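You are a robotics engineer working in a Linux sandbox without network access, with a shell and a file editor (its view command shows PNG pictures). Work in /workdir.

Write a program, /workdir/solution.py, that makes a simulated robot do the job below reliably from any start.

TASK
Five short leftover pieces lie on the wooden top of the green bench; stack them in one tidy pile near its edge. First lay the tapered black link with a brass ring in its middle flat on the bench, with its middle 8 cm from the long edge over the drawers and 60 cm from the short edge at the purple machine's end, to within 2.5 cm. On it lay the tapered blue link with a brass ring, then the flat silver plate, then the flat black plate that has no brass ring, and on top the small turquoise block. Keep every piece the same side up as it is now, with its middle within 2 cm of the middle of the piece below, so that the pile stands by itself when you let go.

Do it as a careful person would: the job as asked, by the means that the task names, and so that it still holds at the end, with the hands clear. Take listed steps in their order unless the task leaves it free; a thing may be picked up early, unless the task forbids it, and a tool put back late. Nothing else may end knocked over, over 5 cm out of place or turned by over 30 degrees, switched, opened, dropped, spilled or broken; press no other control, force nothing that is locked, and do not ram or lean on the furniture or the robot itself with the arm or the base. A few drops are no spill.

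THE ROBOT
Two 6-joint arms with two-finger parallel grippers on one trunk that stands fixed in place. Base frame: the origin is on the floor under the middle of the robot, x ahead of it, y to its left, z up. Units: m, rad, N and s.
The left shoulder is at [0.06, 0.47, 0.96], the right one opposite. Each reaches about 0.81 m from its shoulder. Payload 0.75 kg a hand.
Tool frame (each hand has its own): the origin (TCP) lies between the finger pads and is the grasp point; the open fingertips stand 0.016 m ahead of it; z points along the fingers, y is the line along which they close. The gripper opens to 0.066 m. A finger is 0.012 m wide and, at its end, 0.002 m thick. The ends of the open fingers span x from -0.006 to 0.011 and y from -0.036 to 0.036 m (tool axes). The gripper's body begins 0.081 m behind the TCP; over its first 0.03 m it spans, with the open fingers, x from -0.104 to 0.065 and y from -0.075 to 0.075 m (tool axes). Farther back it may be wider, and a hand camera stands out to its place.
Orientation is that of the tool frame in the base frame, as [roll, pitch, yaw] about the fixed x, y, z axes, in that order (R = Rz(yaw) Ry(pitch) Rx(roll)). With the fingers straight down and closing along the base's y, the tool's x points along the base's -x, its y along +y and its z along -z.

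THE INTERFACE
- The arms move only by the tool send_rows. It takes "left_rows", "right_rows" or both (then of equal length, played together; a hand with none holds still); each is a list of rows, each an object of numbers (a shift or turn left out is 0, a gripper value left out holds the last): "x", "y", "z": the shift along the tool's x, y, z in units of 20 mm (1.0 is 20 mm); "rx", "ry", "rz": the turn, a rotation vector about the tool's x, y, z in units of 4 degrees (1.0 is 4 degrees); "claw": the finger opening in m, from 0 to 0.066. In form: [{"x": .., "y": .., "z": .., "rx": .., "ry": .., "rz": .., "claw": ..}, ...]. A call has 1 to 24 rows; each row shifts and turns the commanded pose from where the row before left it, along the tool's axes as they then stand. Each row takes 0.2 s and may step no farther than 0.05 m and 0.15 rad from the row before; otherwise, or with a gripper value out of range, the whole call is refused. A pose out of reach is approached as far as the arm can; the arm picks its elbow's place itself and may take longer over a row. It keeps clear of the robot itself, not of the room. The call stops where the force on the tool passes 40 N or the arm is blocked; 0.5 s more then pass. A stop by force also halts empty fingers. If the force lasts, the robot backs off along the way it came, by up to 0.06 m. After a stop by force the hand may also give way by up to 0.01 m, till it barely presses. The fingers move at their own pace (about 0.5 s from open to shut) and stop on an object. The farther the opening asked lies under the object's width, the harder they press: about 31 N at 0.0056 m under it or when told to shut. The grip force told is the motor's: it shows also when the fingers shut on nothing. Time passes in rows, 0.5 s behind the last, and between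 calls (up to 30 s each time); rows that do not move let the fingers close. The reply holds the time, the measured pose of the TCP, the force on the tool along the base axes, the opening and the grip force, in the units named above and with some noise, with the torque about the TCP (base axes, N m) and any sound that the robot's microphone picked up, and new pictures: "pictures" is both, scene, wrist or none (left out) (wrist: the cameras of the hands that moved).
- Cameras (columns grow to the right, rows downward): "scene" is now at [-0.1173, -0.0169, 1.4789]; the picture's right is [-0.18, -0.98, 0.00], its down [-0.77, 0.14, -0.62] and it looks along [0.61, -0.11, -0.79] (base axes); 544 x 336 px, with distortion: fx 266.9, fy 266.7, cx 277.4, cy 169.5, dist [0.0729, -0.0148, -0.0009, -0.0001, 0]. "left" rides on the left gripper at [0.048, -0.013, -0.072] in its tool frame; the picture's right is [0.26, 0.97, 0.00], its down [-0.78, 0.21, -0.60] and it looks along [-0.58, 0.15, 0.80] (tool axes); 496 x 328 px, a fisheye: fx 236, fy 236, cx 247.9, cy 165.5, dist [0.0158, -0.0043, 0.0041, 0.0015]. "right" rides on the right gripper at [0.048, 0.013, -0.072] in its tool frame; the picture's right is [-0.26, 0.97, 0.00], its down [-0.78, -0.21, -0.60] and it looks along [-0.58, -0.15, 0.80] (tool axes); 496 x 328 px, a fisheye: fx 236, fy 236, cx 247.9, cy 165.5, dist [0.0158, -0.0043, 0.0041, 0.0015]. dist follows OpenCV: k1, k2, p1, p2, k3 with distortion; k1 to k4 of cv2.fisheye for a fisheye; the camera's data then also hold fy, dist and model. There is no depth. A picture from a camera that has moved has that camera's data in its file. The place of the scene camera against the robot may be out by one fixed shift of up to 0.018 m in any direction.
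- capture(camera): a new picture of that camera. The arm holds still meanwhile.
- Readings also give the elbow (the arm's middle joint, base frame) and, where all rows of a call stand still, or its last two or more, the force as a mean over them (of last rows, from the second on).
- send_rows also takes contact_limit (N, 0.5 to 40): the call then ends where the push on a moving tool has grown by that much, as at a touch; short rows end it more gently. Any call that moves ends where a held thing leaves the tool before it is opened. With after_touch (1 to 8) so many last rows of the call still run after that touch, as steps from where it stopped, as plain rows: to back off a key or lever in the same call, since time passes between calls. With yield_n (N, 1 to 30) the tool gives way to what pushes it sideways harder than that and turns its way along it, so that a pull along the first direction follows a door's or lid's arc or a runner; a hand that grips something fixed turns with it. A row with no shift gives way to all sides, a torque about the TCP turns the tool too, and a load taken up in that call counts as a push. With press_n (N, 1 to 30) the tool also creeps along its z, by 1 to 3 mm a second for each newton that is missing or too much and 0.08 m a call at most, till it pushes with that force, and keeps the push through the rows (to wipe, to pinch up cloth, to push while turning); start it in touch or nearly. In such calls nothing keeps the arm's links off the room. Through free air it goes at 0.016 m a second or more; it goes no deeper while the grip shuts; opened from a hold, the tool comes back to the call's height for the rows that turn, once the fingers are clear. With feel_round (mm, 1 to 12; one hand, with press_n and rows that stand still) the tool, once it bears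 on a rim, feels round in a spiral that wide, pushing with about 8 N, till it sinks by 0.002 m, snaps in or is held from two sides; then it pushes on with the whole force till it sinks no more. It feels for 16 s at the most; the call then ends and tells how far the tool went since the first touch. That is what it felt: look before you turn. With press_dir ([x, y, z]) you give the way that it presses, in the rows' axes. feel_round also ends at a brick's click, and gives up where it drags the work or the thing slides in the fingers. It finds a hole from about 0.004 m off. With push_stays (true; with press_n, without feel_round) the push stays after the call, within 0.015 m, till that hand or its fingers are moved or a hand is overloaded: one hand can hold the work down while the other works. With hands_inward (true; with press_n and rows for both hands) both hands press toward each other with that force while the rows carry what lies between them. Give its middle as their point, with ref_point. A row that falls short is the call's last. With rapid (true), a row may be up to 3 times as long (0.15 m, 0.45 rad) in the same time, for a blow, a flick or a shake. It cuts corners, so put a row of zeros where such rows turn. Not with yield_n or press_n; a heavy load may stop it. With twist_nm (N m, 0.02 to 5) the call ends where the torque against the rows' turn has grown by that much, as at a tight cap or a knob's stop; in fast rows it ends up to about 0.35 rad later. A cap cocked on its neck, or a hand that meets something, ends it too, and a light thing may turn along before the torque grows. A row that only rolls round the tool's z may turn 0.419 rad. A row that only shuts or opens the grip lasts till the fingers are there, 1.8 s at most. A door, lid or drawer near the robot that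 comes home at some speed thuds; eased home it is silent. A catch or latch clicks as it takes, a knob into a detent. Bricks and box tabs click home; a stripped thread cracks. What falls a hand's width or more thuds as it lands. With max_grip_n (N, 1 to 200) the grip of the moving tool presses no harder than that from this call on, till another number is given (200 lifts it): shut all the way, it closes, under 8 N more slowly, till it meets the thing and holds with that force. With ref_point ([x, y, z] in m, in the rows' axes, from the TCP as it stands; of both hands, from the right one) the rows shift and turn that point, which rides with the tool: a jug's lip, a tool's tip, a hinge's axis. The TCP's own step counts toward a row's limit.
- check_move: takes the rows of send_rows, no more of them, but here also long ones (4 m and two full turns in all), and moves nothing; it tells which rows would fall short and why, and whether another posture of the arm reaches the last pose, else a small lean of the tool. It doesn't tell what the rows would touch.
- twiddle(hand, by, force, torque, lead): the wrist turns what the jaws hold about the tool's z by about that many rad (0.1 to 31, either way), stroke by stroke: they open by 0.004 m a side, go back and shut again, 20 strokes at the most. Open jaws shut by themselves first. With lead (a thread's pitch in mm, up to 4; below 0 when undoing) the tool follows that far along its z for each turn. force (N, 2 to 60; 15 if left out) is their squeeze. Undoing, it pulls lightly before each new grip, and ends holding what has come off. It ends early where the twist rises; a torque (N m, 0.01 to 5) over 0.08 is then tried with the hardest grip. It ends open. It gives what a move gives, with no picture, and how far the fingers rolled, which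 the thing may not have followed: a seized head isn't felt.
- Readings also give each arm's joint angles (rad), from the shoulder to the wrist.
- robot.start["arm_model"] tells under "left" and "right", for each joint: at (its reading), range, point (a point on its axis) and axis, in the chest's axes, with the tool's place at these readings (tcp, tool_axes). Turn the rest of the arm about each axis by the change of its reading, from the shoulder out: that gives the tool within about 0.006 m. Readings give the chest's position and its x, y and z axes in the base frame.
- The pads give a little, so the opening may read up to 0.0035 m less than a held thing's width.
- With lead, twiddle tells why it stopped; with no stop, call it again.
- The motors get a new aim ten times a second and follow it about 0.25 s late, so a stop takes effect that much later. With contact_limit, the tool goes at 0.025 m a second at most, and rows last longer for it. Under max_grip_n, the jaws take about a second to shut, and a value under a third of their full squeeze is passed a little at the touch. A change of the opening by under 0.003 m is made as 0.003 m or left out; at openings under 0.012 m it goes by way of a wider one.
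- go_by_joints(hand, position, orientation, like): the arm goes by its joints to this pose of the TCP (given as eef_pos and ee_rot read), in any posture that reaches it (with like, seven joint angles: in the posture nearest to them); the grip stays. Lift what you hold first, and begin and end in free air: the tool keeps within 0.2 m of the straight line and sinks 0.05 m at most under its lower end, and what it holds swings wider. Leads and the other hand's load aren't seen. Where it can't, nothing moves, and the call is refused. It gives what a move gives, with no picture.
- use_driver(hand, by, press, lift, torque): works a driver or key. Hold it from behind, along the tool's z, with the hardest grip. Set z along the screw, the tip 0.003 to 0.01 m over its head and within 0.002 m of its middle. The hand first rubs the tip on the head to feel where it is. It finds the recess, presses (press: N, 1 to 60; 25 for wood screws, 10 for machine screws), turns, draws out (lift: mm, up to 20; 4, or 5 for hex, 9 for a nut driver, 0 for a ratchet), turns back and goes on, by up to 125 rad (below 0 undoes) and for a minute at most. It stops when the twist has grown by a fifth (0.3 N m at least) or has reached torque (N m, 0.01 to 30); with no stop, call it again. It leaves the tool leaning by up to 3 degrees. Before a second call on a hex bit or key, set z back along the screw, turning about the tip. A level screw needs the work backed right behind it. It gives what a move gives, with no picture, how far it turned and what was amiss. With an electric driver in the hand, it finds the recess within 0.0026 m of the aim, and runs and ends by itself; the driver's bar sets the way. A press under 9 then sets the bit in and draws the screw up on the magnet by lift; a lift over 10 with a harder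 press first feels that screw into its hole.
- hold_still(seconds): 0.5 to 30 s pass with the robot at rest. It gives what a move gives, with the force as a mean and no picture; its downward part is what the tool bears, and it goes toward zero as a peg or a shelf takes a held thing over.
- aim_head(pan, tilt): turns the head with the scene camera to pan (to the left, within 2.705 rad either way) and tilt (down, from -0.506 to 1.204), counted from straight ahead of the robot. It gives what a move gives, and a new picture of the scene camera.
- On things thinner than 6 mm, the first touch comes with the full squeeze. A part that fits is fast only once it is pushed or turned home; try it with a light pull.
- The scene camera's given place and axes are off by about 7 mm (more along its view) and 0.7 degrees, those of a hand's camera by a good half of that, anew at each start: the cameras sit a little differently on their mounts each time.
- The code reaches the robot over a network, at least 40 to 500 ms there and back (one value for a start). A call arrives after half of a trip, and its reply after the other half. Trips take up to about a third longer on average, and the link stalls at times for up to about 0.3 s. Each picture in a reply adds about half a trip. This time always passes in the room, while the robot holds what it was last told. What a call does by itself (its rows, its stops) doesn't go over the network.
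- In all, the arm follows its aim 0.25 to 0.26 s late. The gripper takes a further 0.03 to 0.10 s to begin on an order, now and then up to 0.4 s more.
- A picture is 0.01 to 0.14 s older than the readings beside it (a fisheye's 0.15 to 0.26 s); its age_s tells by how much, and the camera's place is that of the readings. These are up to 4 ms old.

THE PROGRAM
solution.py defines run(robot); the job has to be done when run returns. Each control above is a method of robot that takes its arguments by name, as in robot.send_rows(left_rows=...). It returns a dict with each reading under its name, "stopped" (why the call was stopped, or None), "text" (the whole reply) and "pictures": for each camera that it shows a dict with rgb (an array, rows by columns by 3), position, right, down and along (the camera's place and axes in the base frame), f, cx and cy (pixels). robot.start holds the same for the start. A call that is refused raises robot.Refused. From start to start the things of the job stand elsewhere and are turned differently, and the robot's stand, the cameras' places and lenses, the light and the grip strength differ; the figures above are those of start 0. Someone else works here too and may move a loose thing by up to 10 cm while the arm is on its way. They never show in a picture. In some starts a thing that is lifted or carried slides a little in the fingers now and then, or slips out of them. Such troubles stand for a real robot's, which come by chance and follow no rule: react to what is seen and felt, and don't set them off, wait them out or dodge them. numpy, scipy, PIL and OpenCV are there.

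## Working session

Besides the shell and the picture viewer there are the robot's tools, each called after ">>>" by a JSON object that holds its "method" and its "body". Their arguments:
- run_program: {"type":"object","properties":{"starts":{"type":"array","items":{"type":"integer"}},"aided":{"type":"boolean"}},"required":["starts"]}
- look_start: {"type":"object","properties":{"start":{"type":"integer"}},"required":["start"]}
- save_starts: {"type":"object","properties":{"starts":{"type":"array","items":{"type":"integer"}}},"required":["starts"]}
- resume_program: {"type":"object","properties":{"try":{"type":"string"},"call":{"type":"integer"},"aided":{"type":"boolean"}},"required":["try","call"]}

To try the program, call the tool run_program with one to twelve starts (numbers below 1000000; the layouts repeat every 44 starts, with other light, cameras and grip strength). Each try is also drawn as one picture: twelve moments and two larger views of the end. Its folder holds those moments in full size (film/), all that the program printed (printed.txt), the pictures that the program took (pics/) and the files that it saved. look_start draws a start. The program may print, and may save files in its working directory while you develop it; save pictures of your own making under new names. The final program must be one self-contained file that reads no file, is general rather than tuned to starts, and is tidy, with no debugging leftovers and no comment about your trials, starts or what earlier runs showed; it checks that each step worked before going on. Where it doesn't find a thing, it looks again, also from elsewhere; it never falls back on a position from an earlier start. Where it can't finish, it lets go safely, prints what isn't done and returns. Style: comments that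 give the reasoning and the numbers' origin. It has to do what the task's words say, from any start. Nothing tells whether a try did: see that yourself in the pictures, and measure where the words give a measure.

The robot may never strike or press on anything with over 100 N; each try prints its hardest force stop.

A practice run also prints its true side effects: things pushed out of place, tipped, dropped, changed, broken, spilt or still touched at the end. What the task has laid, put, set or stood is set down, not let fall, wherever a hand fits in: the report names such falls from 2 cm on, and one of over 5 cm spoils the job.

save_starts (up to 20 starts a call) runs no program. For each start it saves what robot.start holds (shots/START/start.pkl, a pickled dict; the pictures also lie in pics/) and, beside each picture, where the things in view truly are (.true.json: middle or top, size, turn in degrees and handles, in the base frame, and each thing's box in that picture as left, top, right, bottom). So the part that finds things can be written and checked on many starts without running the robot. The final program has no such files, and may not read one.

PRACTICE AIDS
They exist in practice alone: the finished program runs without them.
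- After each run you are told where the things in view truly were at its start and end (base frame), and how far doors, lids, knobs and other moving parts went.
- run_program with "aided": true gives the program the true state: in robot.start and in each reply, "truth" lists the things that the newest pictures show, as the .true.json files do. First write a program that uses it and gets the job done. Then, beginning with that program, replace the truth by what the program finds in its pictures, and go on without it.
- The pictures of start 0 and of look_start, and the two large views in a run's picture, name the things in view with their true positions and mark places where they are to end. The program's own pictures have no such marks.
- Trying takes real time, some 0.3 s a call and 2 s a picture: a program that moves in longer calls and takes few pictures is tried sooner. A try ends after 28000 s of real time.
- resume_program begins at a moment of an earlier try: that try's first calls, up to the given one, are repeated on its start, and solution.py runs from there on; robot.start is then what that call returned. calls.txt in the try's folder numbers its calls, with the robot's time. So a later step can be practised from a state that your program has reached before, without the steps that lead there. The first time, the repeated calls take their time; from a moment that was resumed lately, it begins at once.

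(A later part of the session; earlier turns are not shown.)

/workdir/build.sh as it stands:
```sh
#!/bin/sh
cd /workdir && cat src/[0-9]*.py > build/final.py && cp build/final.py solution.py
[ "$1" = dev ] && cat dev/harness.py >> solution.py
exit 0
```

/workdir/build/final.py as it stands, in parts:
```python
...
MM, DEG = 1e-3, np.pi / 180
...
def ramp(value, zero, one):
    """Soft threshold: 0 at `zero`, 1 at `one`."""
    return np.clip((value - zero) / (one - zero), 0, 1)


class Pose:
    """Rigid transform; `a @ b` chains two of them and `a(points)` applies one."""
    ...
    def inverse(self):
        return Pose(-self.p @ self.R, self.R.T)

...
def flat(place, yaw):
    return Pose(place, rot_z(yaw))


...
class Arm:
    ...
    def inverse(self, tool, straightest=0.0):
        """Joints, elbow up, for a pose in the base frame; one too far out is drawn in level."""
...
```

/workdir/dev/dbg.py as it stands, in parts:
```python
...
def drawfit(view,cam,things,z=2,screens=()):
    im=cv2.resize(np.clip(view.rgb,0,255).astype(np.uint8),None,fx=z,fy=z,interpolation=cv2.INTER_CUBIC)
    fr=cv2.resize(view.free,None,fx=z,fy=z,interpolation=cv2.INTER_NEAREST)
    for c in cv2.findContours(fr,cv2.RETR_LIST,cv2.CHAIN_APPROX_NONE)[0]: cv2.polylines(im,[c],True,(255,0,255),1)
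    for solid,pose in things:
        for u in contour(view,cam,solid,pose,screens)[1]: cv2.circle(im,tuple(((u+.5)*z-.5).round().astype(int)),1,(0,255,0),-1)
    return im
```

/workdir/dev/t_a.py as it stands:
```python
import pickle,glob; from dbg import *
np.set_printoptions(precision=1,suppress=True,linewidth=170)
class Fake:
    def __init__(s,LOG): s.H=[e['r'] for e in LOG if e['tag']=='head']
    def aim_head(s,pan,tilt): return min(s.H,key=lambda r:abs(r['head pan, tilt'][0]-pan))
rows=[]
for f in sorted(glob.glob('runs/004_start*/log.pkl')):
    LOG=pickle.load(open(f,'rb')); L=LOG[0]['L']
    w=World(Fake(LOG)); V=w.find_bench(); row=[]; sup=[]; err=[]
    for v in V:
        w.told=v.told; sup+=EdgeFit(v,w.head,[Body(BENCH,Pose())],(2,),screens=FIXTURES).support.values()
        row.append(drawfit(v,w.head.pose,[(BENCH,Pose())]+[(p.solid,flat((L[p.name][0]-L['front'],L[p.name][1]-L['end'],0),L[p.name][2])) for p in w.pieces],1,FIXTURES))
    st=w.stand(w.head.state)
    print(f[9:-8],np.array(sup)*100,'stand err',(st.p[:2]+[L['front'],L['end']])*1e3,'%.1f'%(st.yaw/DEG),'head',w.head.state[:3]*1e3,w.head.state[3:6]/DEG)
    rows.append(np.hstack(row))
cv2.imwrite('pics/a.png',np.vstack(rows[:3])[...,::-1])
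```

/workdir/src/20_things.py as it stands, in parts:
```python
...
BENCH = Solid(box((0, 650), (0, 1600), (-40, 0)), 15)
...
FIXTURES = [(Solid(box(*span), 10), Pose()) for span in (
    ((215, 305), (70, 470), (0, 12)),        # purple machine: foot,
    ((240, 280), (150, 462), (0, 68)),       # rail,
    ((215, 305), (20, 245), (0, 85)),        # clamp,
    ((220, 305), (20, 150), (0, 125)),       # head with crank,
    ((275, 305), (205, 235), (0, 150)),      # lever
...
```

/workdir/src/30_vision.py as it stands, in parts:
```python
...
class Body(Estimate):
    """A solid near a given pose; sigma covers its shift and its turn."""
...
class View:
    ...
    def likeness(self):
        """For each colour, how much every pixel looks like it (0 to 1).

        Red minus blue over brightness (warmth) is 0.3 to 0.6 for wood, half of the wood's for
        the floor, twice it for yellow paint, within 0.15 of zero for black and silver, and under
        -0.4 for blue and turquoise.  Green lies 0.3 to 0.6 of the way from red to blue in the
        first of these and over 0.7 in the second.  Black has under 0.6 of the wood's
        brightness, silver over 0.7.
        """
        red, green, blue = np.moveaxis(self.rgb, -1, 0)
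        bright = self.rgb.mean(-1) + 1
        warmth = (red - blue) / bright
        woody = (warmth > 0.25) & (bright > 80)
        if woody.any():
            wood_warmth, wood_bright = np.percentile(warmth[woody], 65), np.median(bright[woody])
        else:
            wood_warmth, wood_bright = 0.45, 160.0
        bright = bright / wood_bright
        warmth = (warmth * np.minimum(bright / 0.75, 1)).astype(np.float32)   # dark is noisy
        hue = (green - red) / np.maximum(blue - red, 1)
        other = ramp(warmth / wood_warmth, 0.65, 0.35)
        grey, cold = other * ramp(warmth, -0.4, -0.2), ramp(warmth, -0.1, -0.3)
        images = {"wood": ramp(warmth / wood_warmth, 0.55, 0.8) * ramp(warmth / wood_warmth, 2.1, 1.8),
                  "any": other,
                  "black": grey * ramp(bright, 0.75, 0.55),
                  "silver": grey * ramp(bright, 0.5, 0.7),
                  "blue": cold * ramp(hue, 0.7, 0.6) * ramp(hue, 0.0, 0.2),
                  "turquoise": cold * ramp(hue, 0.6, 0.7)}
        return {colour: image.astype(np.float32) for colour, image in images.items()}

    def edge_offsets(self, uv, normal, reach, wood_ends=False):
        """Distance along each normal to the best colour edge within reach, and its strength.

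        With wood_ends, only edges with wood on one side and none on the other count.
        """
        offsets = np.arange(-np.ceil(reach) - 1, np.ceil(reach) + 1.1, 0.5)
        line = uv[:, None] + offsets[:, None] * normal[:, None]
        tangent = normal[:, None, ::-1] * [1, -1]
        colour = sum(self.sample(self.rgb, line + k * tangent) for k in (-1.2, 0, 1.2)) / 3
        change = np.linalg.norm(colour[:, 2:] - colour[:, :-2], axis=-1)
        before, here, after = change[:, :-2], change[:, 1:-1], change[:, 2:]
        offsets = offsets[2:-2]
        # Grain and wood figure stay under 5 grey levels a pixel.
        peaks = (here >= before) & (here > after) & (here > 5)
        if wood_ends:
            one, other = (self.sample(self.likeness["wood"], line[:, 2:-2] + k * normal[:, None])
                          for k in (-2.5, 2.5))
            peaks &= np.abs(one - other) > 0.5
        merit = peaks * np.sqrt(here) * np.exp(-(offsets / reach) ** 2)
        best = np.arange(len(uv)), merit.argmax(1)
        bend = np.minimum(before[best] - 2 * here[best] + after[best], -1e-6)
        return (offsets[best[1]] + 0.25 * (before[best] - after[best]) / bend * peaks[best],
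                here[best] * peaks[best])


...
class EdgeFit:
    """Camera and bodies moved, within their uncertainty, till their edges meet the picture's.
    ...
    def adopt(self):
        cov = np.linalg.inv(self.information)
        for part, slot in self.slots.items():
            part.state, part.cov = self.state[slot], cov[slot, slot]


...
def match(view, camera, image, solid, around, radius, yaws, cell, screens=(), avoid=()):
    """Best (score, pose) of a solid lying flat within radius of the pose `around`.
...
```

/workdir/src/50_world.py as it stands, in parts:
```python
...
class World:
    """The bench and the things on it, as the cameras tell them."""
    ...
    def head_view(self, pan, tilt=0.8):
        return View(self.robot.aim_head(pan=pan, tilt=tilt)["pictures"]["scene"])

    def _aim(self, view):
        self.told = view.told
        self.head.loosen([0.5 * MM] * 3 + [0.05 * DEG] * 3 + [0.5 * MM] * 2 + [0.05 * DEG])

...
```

View /workdir/pics/a.png

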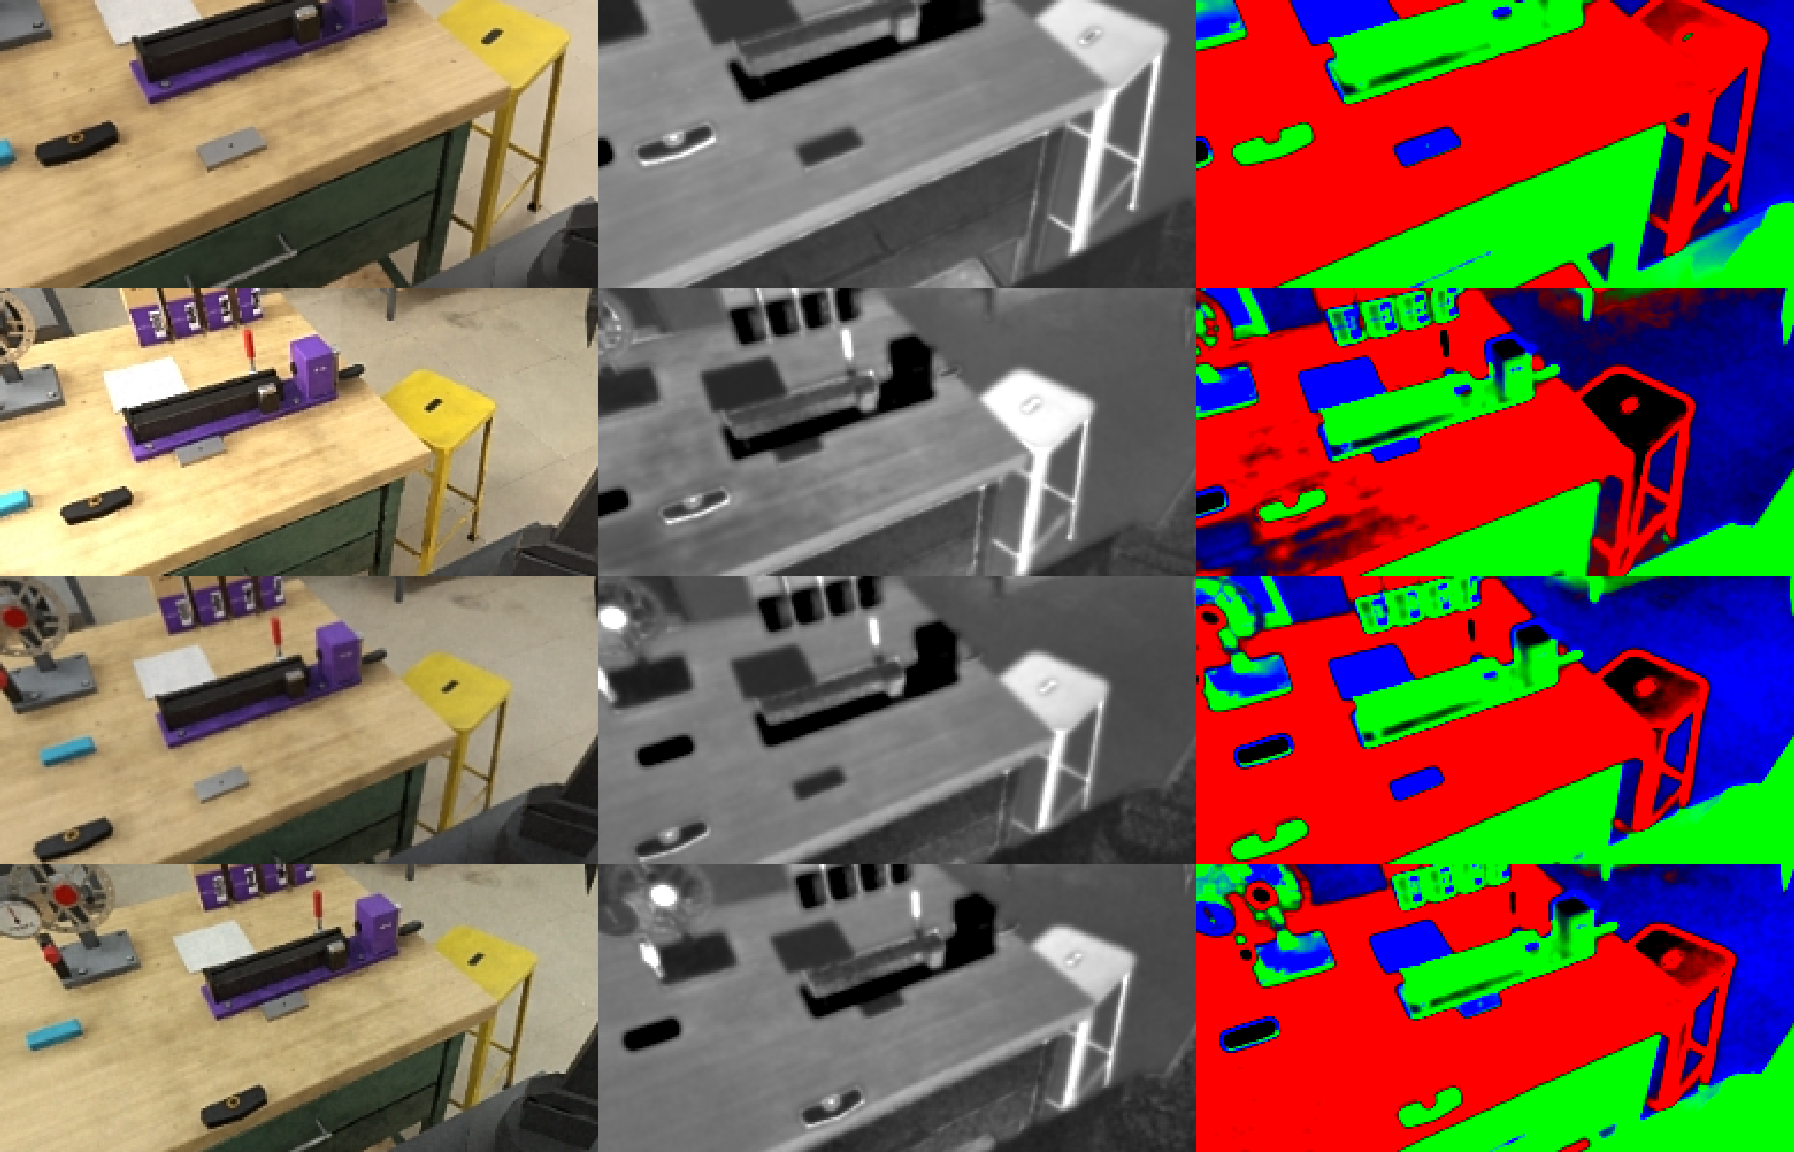

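```bash
cd /workdir; python3 - <<'EOF'
import sys; sys.path.insert(0,'dev'); from ed import *
cut('30_vision.py','        Red minus blue over brightness (warmth)','    def edge_offsets','''        Red minus blue over brightness (warmth) is 0.3 to 0.6 for wood, half of the wood's for
        the floor, within 0.15 of zero for black and silver, and under -0.4 for blue and
        turquoise.  Green lies 0.3 to 0.6 of the way from red to blue in the first of these and
        over 0.7 in the second.  Black has under 0.6 of the wood's brightness, silver over 0.7.
        Green minus blue over brightness is up to 0.45 for wood and 0.8 for the yellow stool.
        """
        red, green, blue = np.moveaxis(self.rgb, -1, 0)
        bright = self.rgb.mean(-1) + 1
        warmth, yellow = (red - blue) / bright, ramp((green - blue) / bright, 0.5, 0.65)
        woody = (warmth > 0.25) & (bright > 80)
        if woody.any():
            wood_warmth, wood_bright = np.percentile(warmth[woody], 65), np.median(bright[woody])
        else:
            wood_warmth, wood_bright = 0.45, 160.0
        bright = bright / wood_bright
        warmth = warmth * np.minimum(bright / 0.75, 1)       # colours bleed into dark pixels
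        hue = (green - red) / np.maximum(blue - red, 1)
        other = np.maximum(ramp(warmth / wood_warmth, 0.7, 0.4), ramp(bright, 0.68, 0.48))
        grey, cold = other * ramp(warmth, -0.4, -0.2), ramp(warmth, -0.05, -0.25)
        images = {"wood": ramp(warmth / wood_warmth, 0.55, 0.8) * (1 - yellow),
                  "any": other,
                  "black": grey * ramp(bright, 0.75, 0.55),
                  "silver": grey * ramp(bright, 0.5, 0.7),
                  "blue": cold * ramp(hue, 0.7, 0.6) * ramp(hue, -0.1, 0.1),
                  "turquoise": cold * ramp(hue, 0.6, 0.7)}
        return {colour: image.astype(np.float32) for colour, image in images.items()}

''')
EOF
./build.sh; python3 dev/t_a.py; python3 dev/t_vis.py 2>&1 | cut -c1-250
```

```text
start0 [88.4 61.7 92.1] stand err [  4.7 -13.8] -0.8 head [-7.  -2.8 17.7] [-0.7  0.7 -0.4]
start1 [80.9 65.8 79. ] stand err [ 12.2 -21.6] 0.0 head [14.6  9.9 11.8] [ 0.3 -1.7  1.2]
start10 [78.9 65.8 76.9] stand err [ 0.5 -3.8] 0.6 head [12.3  7.5 11.4] [-0.7 -1.   0.7]
start11 [87.6 61.7 86.5] stand err [ 17.7 -28.1] -0.0 head [-7.6 18.8 22.7] [-0.4  0.2  0.3]
start13 [81.3 68.1 75. ] stand err [-12.7  -0.7] -1.1 head [ 4.9  6.7 19.7] [ 0.2  0.4 -0.5]
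start17 [77.2 72.9 77.3] stand err [  3.3 -37.3] -0.7 head [17.2 -0.8 10.6] [-0.7 -0.7  0.9]
start0 stand err [ 12.3 -17.7] -0.8 head [-5.8  3.5 14.2] [-0.6  0.7 -0.3] t 0.5 8.5 [0.28, 0.66, 0.72, 0.46, 0.48, 0.47, 0.49, 0.76, 0.66, 0.61, 0.6, 0.69, 0.61, 0.65, 0.44, 0.44, 0.55, 0.51, 0.66, 0.5, 0.65, 0.46, 0.48, 0.65, 0.55, 0.64, 0.64, 0.46
     [ -6.7 -11.7   0.2] None [-3.9 -8.   0.1] [-11.6 -23.6   1.1] [ -8.8 -14.9   0.1]
start1 stand err [  9.7 -19.4] -0.1 head [12.1  9.1 12.9] [ 0.4 -1.6  1.1] t 0.5 10.2 [0.36, 0.57, 0.57, 0.54, 0.7, 0.46, 0.45, 0.53, 0.48, 0.63, 0.55, 0.56, 0.63, 0.58, 0.53, 0.46, 0.5, 0.42, 0.63, 0.71, 0.62, 0.45, 0.43, 0.57, 0.53, 0.57, 0.66, 0.6
     [234.3 369.9  90.5] [ -2.1 -14.7  -0.3] None [  0.3 -12.7   0.6] [ -3.6 -12.5   0.6]
start10 stand err [ 0.3 -3.9] 0.7 head [12.5  6.8 11.2] [-0.7 -1.   0.7] t 0.5 4.3 [0.29, 0.55, 0.55, 0.52, 0.5, 0.46, 0.55, 0.55, 0.55, 0.56, 0.52] clutter [[92.0, 1146.0], [356.0, 1010.0], [416.0, 626.0], [80.0, 614.0], [422.0, 550.0]]
     [ 34.2 317.8 -89.9] [ -1.5 -14.3  -1. ] [ -2.8 -12.7  -0.2] [ -41.3 -354.    88.8] [ -5.2 -13.3   0.6]
start11 stand err [ 20.9 -29.1] -0.0 head [-9.1 21.7 21.8] [-0.3  0.2  0.2] t 0.5 5.6 [0.3, 0.59, 0.75, 0.47, 0.48, 0.53, 0.55, 0.67, 0.65, 0.63, 0.6, 0.73, 0.59, 0.67, 0.67, 0.46, 0.46, 0.72, 0.57, 0.68, 0.64, 0.46, 0.54] clutter [[138.0, 1050.0], [
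     [ -4.  -20.8  -1.1] [ -3.2 -38.8 175.8] [ -7.1 -22.9  -0.3] [-14.  -33.6   2.2] [-15.5 -23.   -0.8]
start13 stand err [-12.8  -0.3] -1.2 head [ 4.4  7.2 19.7] [ 0.3  0.4 -0.5] t 0.5 4.4 [0.27, 0.73, 0.77, 0.58, 0.67, 0.62, 0.63, 0.84, 0.75, 0.67, 0.64] clutter [[198.0, 1096.0], [220.0, 882.0]]
     [-1.1  0.2  0. ] [-1.5  0.   0. ] [-1.1 -0.7 -0.5] [-0.9 -0.7  0.8] [-1.  -0.2 -0.4]
start17 stand err [  2.7 -37.1] -0.7 head [16.1 -0.5 13.3] [-0.7 -0.6  0.8] t 0.5 4.1 [0.35, 0.64, 0.75, 0.55, 0.6, 0.57, 0.6, 0.62, 0.62, 0.68, 0.66] clutter [[92.0, 1098.0], [352.0, 1000.0], [42.0, 866.0], [414.0, 586.0], [196.0, 354.0], [194.0, 19
     [ -4.  -23.   -0.6] [ -1.8 -32.2 178.6] [ -6.9 -24.    0.2] [ -1.5 -33.5   1. ] [-11.7 -23.1  -0.9]
Traceback (most recent call last):
  File "/workdir/dev/t_vis.py", line 13, in <module>
    w=World(Fake(LOG)); views=w.find_bench(); t1=time.time(); lost=w.survey(views)
                              ~~~~~~~~~~~~^^
  File "/workdir/build/final.py", line 757, in find_bench
    raise Setback("the bench's edges can't be made out")
final.Setback: the bench's edges can't be made outTraceback (most recent call last):
  File "/workdir/dev/t_a.py", line 9, in <module>
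    w=World(Fake(LOG)); V=w.find_bench(); row=[]; sup=[]; err=[]
                          ~~~~~~~~~~~~^^
  File "/workdir/build/final.py", line 757, in find_bench
    raise Setback("the bench's edges can't be made out")
final.Setback: the bench's edges can't be made out
```

```bash
cd /workdir; cat > dev/t_a.py <<'EOF'
import pickle,glob; from dbg import *
np.set_printoptions(precision=1,suppress=True,linewidth=170)
class Fake:
    def __init__(s,LOG): s.H=[e['r'] for e in LOG if e['tag']=='head']
    def aim_head(s,pan,tilt): return min(s.H,key=lambda r:abs(r['head pan, tilt'][0]-pan))
rows=[]
for s in sys.argv[1:]:
    LOG=pickle.load(open(f'runs/004_start{s}/log.pkl','rb')); L=LOG[0]['L']
    w=World(Fake(LOG))
    V=[w.head_view(p) for p in (-.5,.55,0)]
    sc,b=match(V[0],V[0].told,V[0].likeness['wood'],BENCH,Pose((0.3,-.6,.9)),.45,np.arange(-15,16,1.5)*DEG,.01); w.guess=b.inverse()
    print(s,sc,(b.p[:2]-[L['front'],L['end']])*1e3,b.yaw/DEG)
    for reach,v in itertools.product((12,10,8,6,4,3,2,2),V):
        w._aim(v); EdgeFit(v,w.head,[Body(BENCH,Pose())],[reach],screens=FIXTURES).adopt()
    row=[]
    for v in V[:2]:
        w.told=v.told
        row.append(drawfit(v,w.head.pose,[(BENCH,Pose())]+[(p.solid,flat((L[p.name][0]-L['front'],L[p.name][1]-L['end'],0),L[p.name][2])) for p in w.pieces],2,FIXTURES)[80:560])
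    rows.append(np.hstack([row[1][:,130:],row[0][:,:830]]))
cv2.imwrite('pics/a.png',np.vstack(rows[:3])[...,::-1])
EOF
python3 dev/t_a.py 17 11 5
```

```text
17 0.3478975 [30. 10.] 1.5
11 0.29916188 [ 10. -10.] 0.0
5 0.23091486 [ 0. 10.] 0.0
```

View /workdir/pics/a.png

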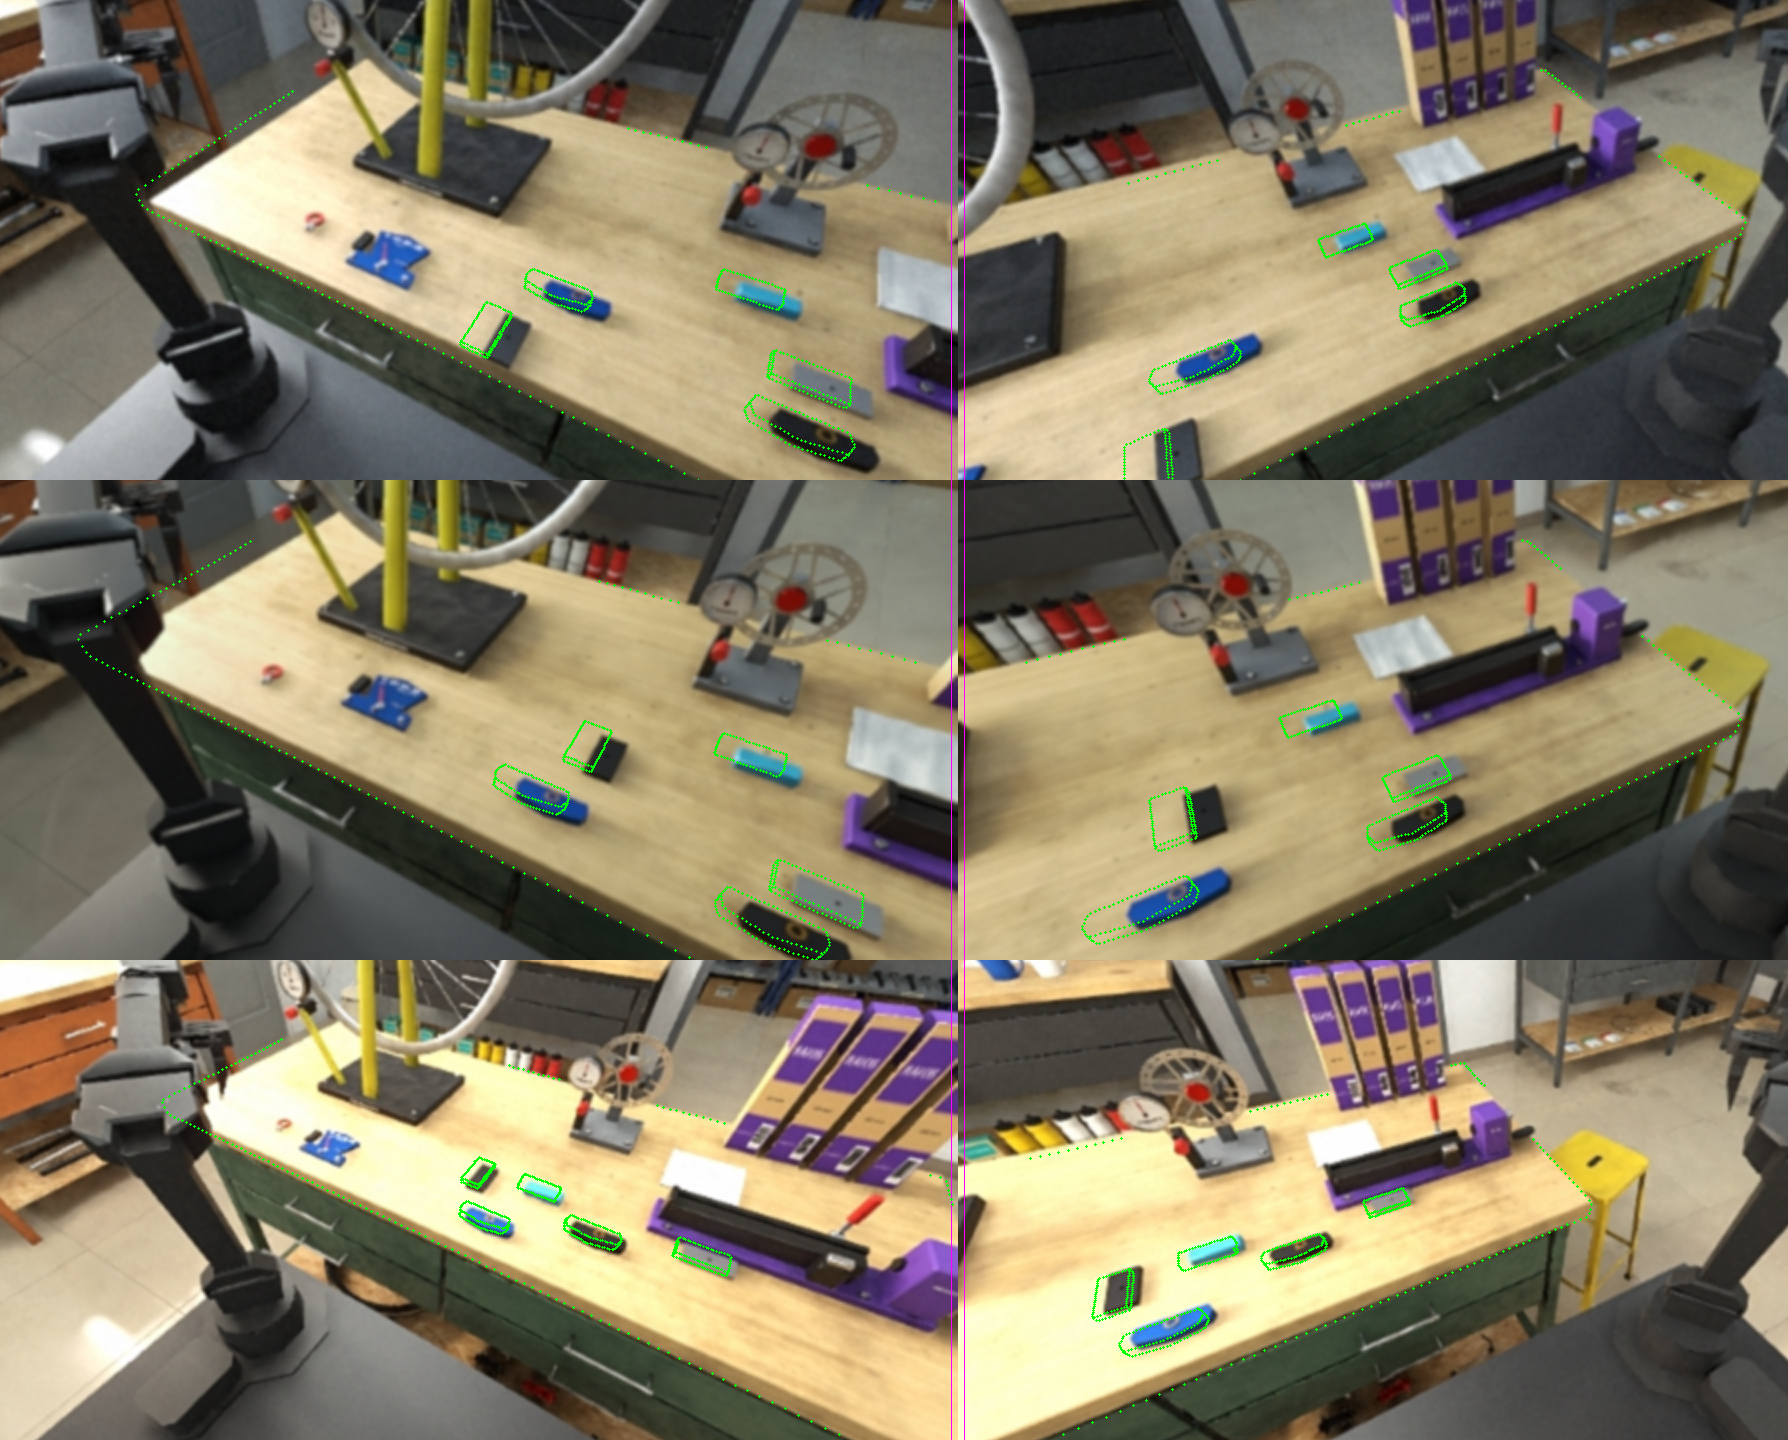

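```bash
cd /workdir && ls && ls dev src runs | head -150 && wc -l src/* && cat build.sh
```

```text
build
build.sh
dev
pics
runs
shots
solution.py
src
start0
tab.py
dev:
a1.py
a10.py
a11.py
a12.py
a13.py
a2.py
a3.py
a4.py
a5.py
a6.py
a7.py
a7.txt
a8.py
a9.py
boxes.txt
dbg.py
ed.py
exp2.py
exp3.py
explib.py
geo.py
geo0.py
gt.pkl
t_a.py
t_b.py
t_vis.py
truth.py
vis0.py

runs:
002_start1
003_start0
004_start0
004_start1
004_start10
004_start11
004_start13
004_start17
004_start2
004_start5
004_start7
004_start9
005_start10
005_start13
006_start10
006_start13

src:
00_head.py
10_geometry.py
20_things.py
30_vision.py
40_arm.py
50_world.py
60_plan.py
70_job.py
   20 src/00_head.py
  114 src/10_geometry.py
   53 src/20_things.py
  259 src/30_vision.py
  215 src/40_arm.py
  214 src/50_world.py
  187 src/60_plan.py
  214 src/70_job.py
 1276 total
#!/bin/sh
cd /workdir && cat src/[0-9]*.py > build/final.py && cp build/final.py solution.py
[ "$1" = dev ] && cat dev/harness.py >> solution.py
exit 0
```

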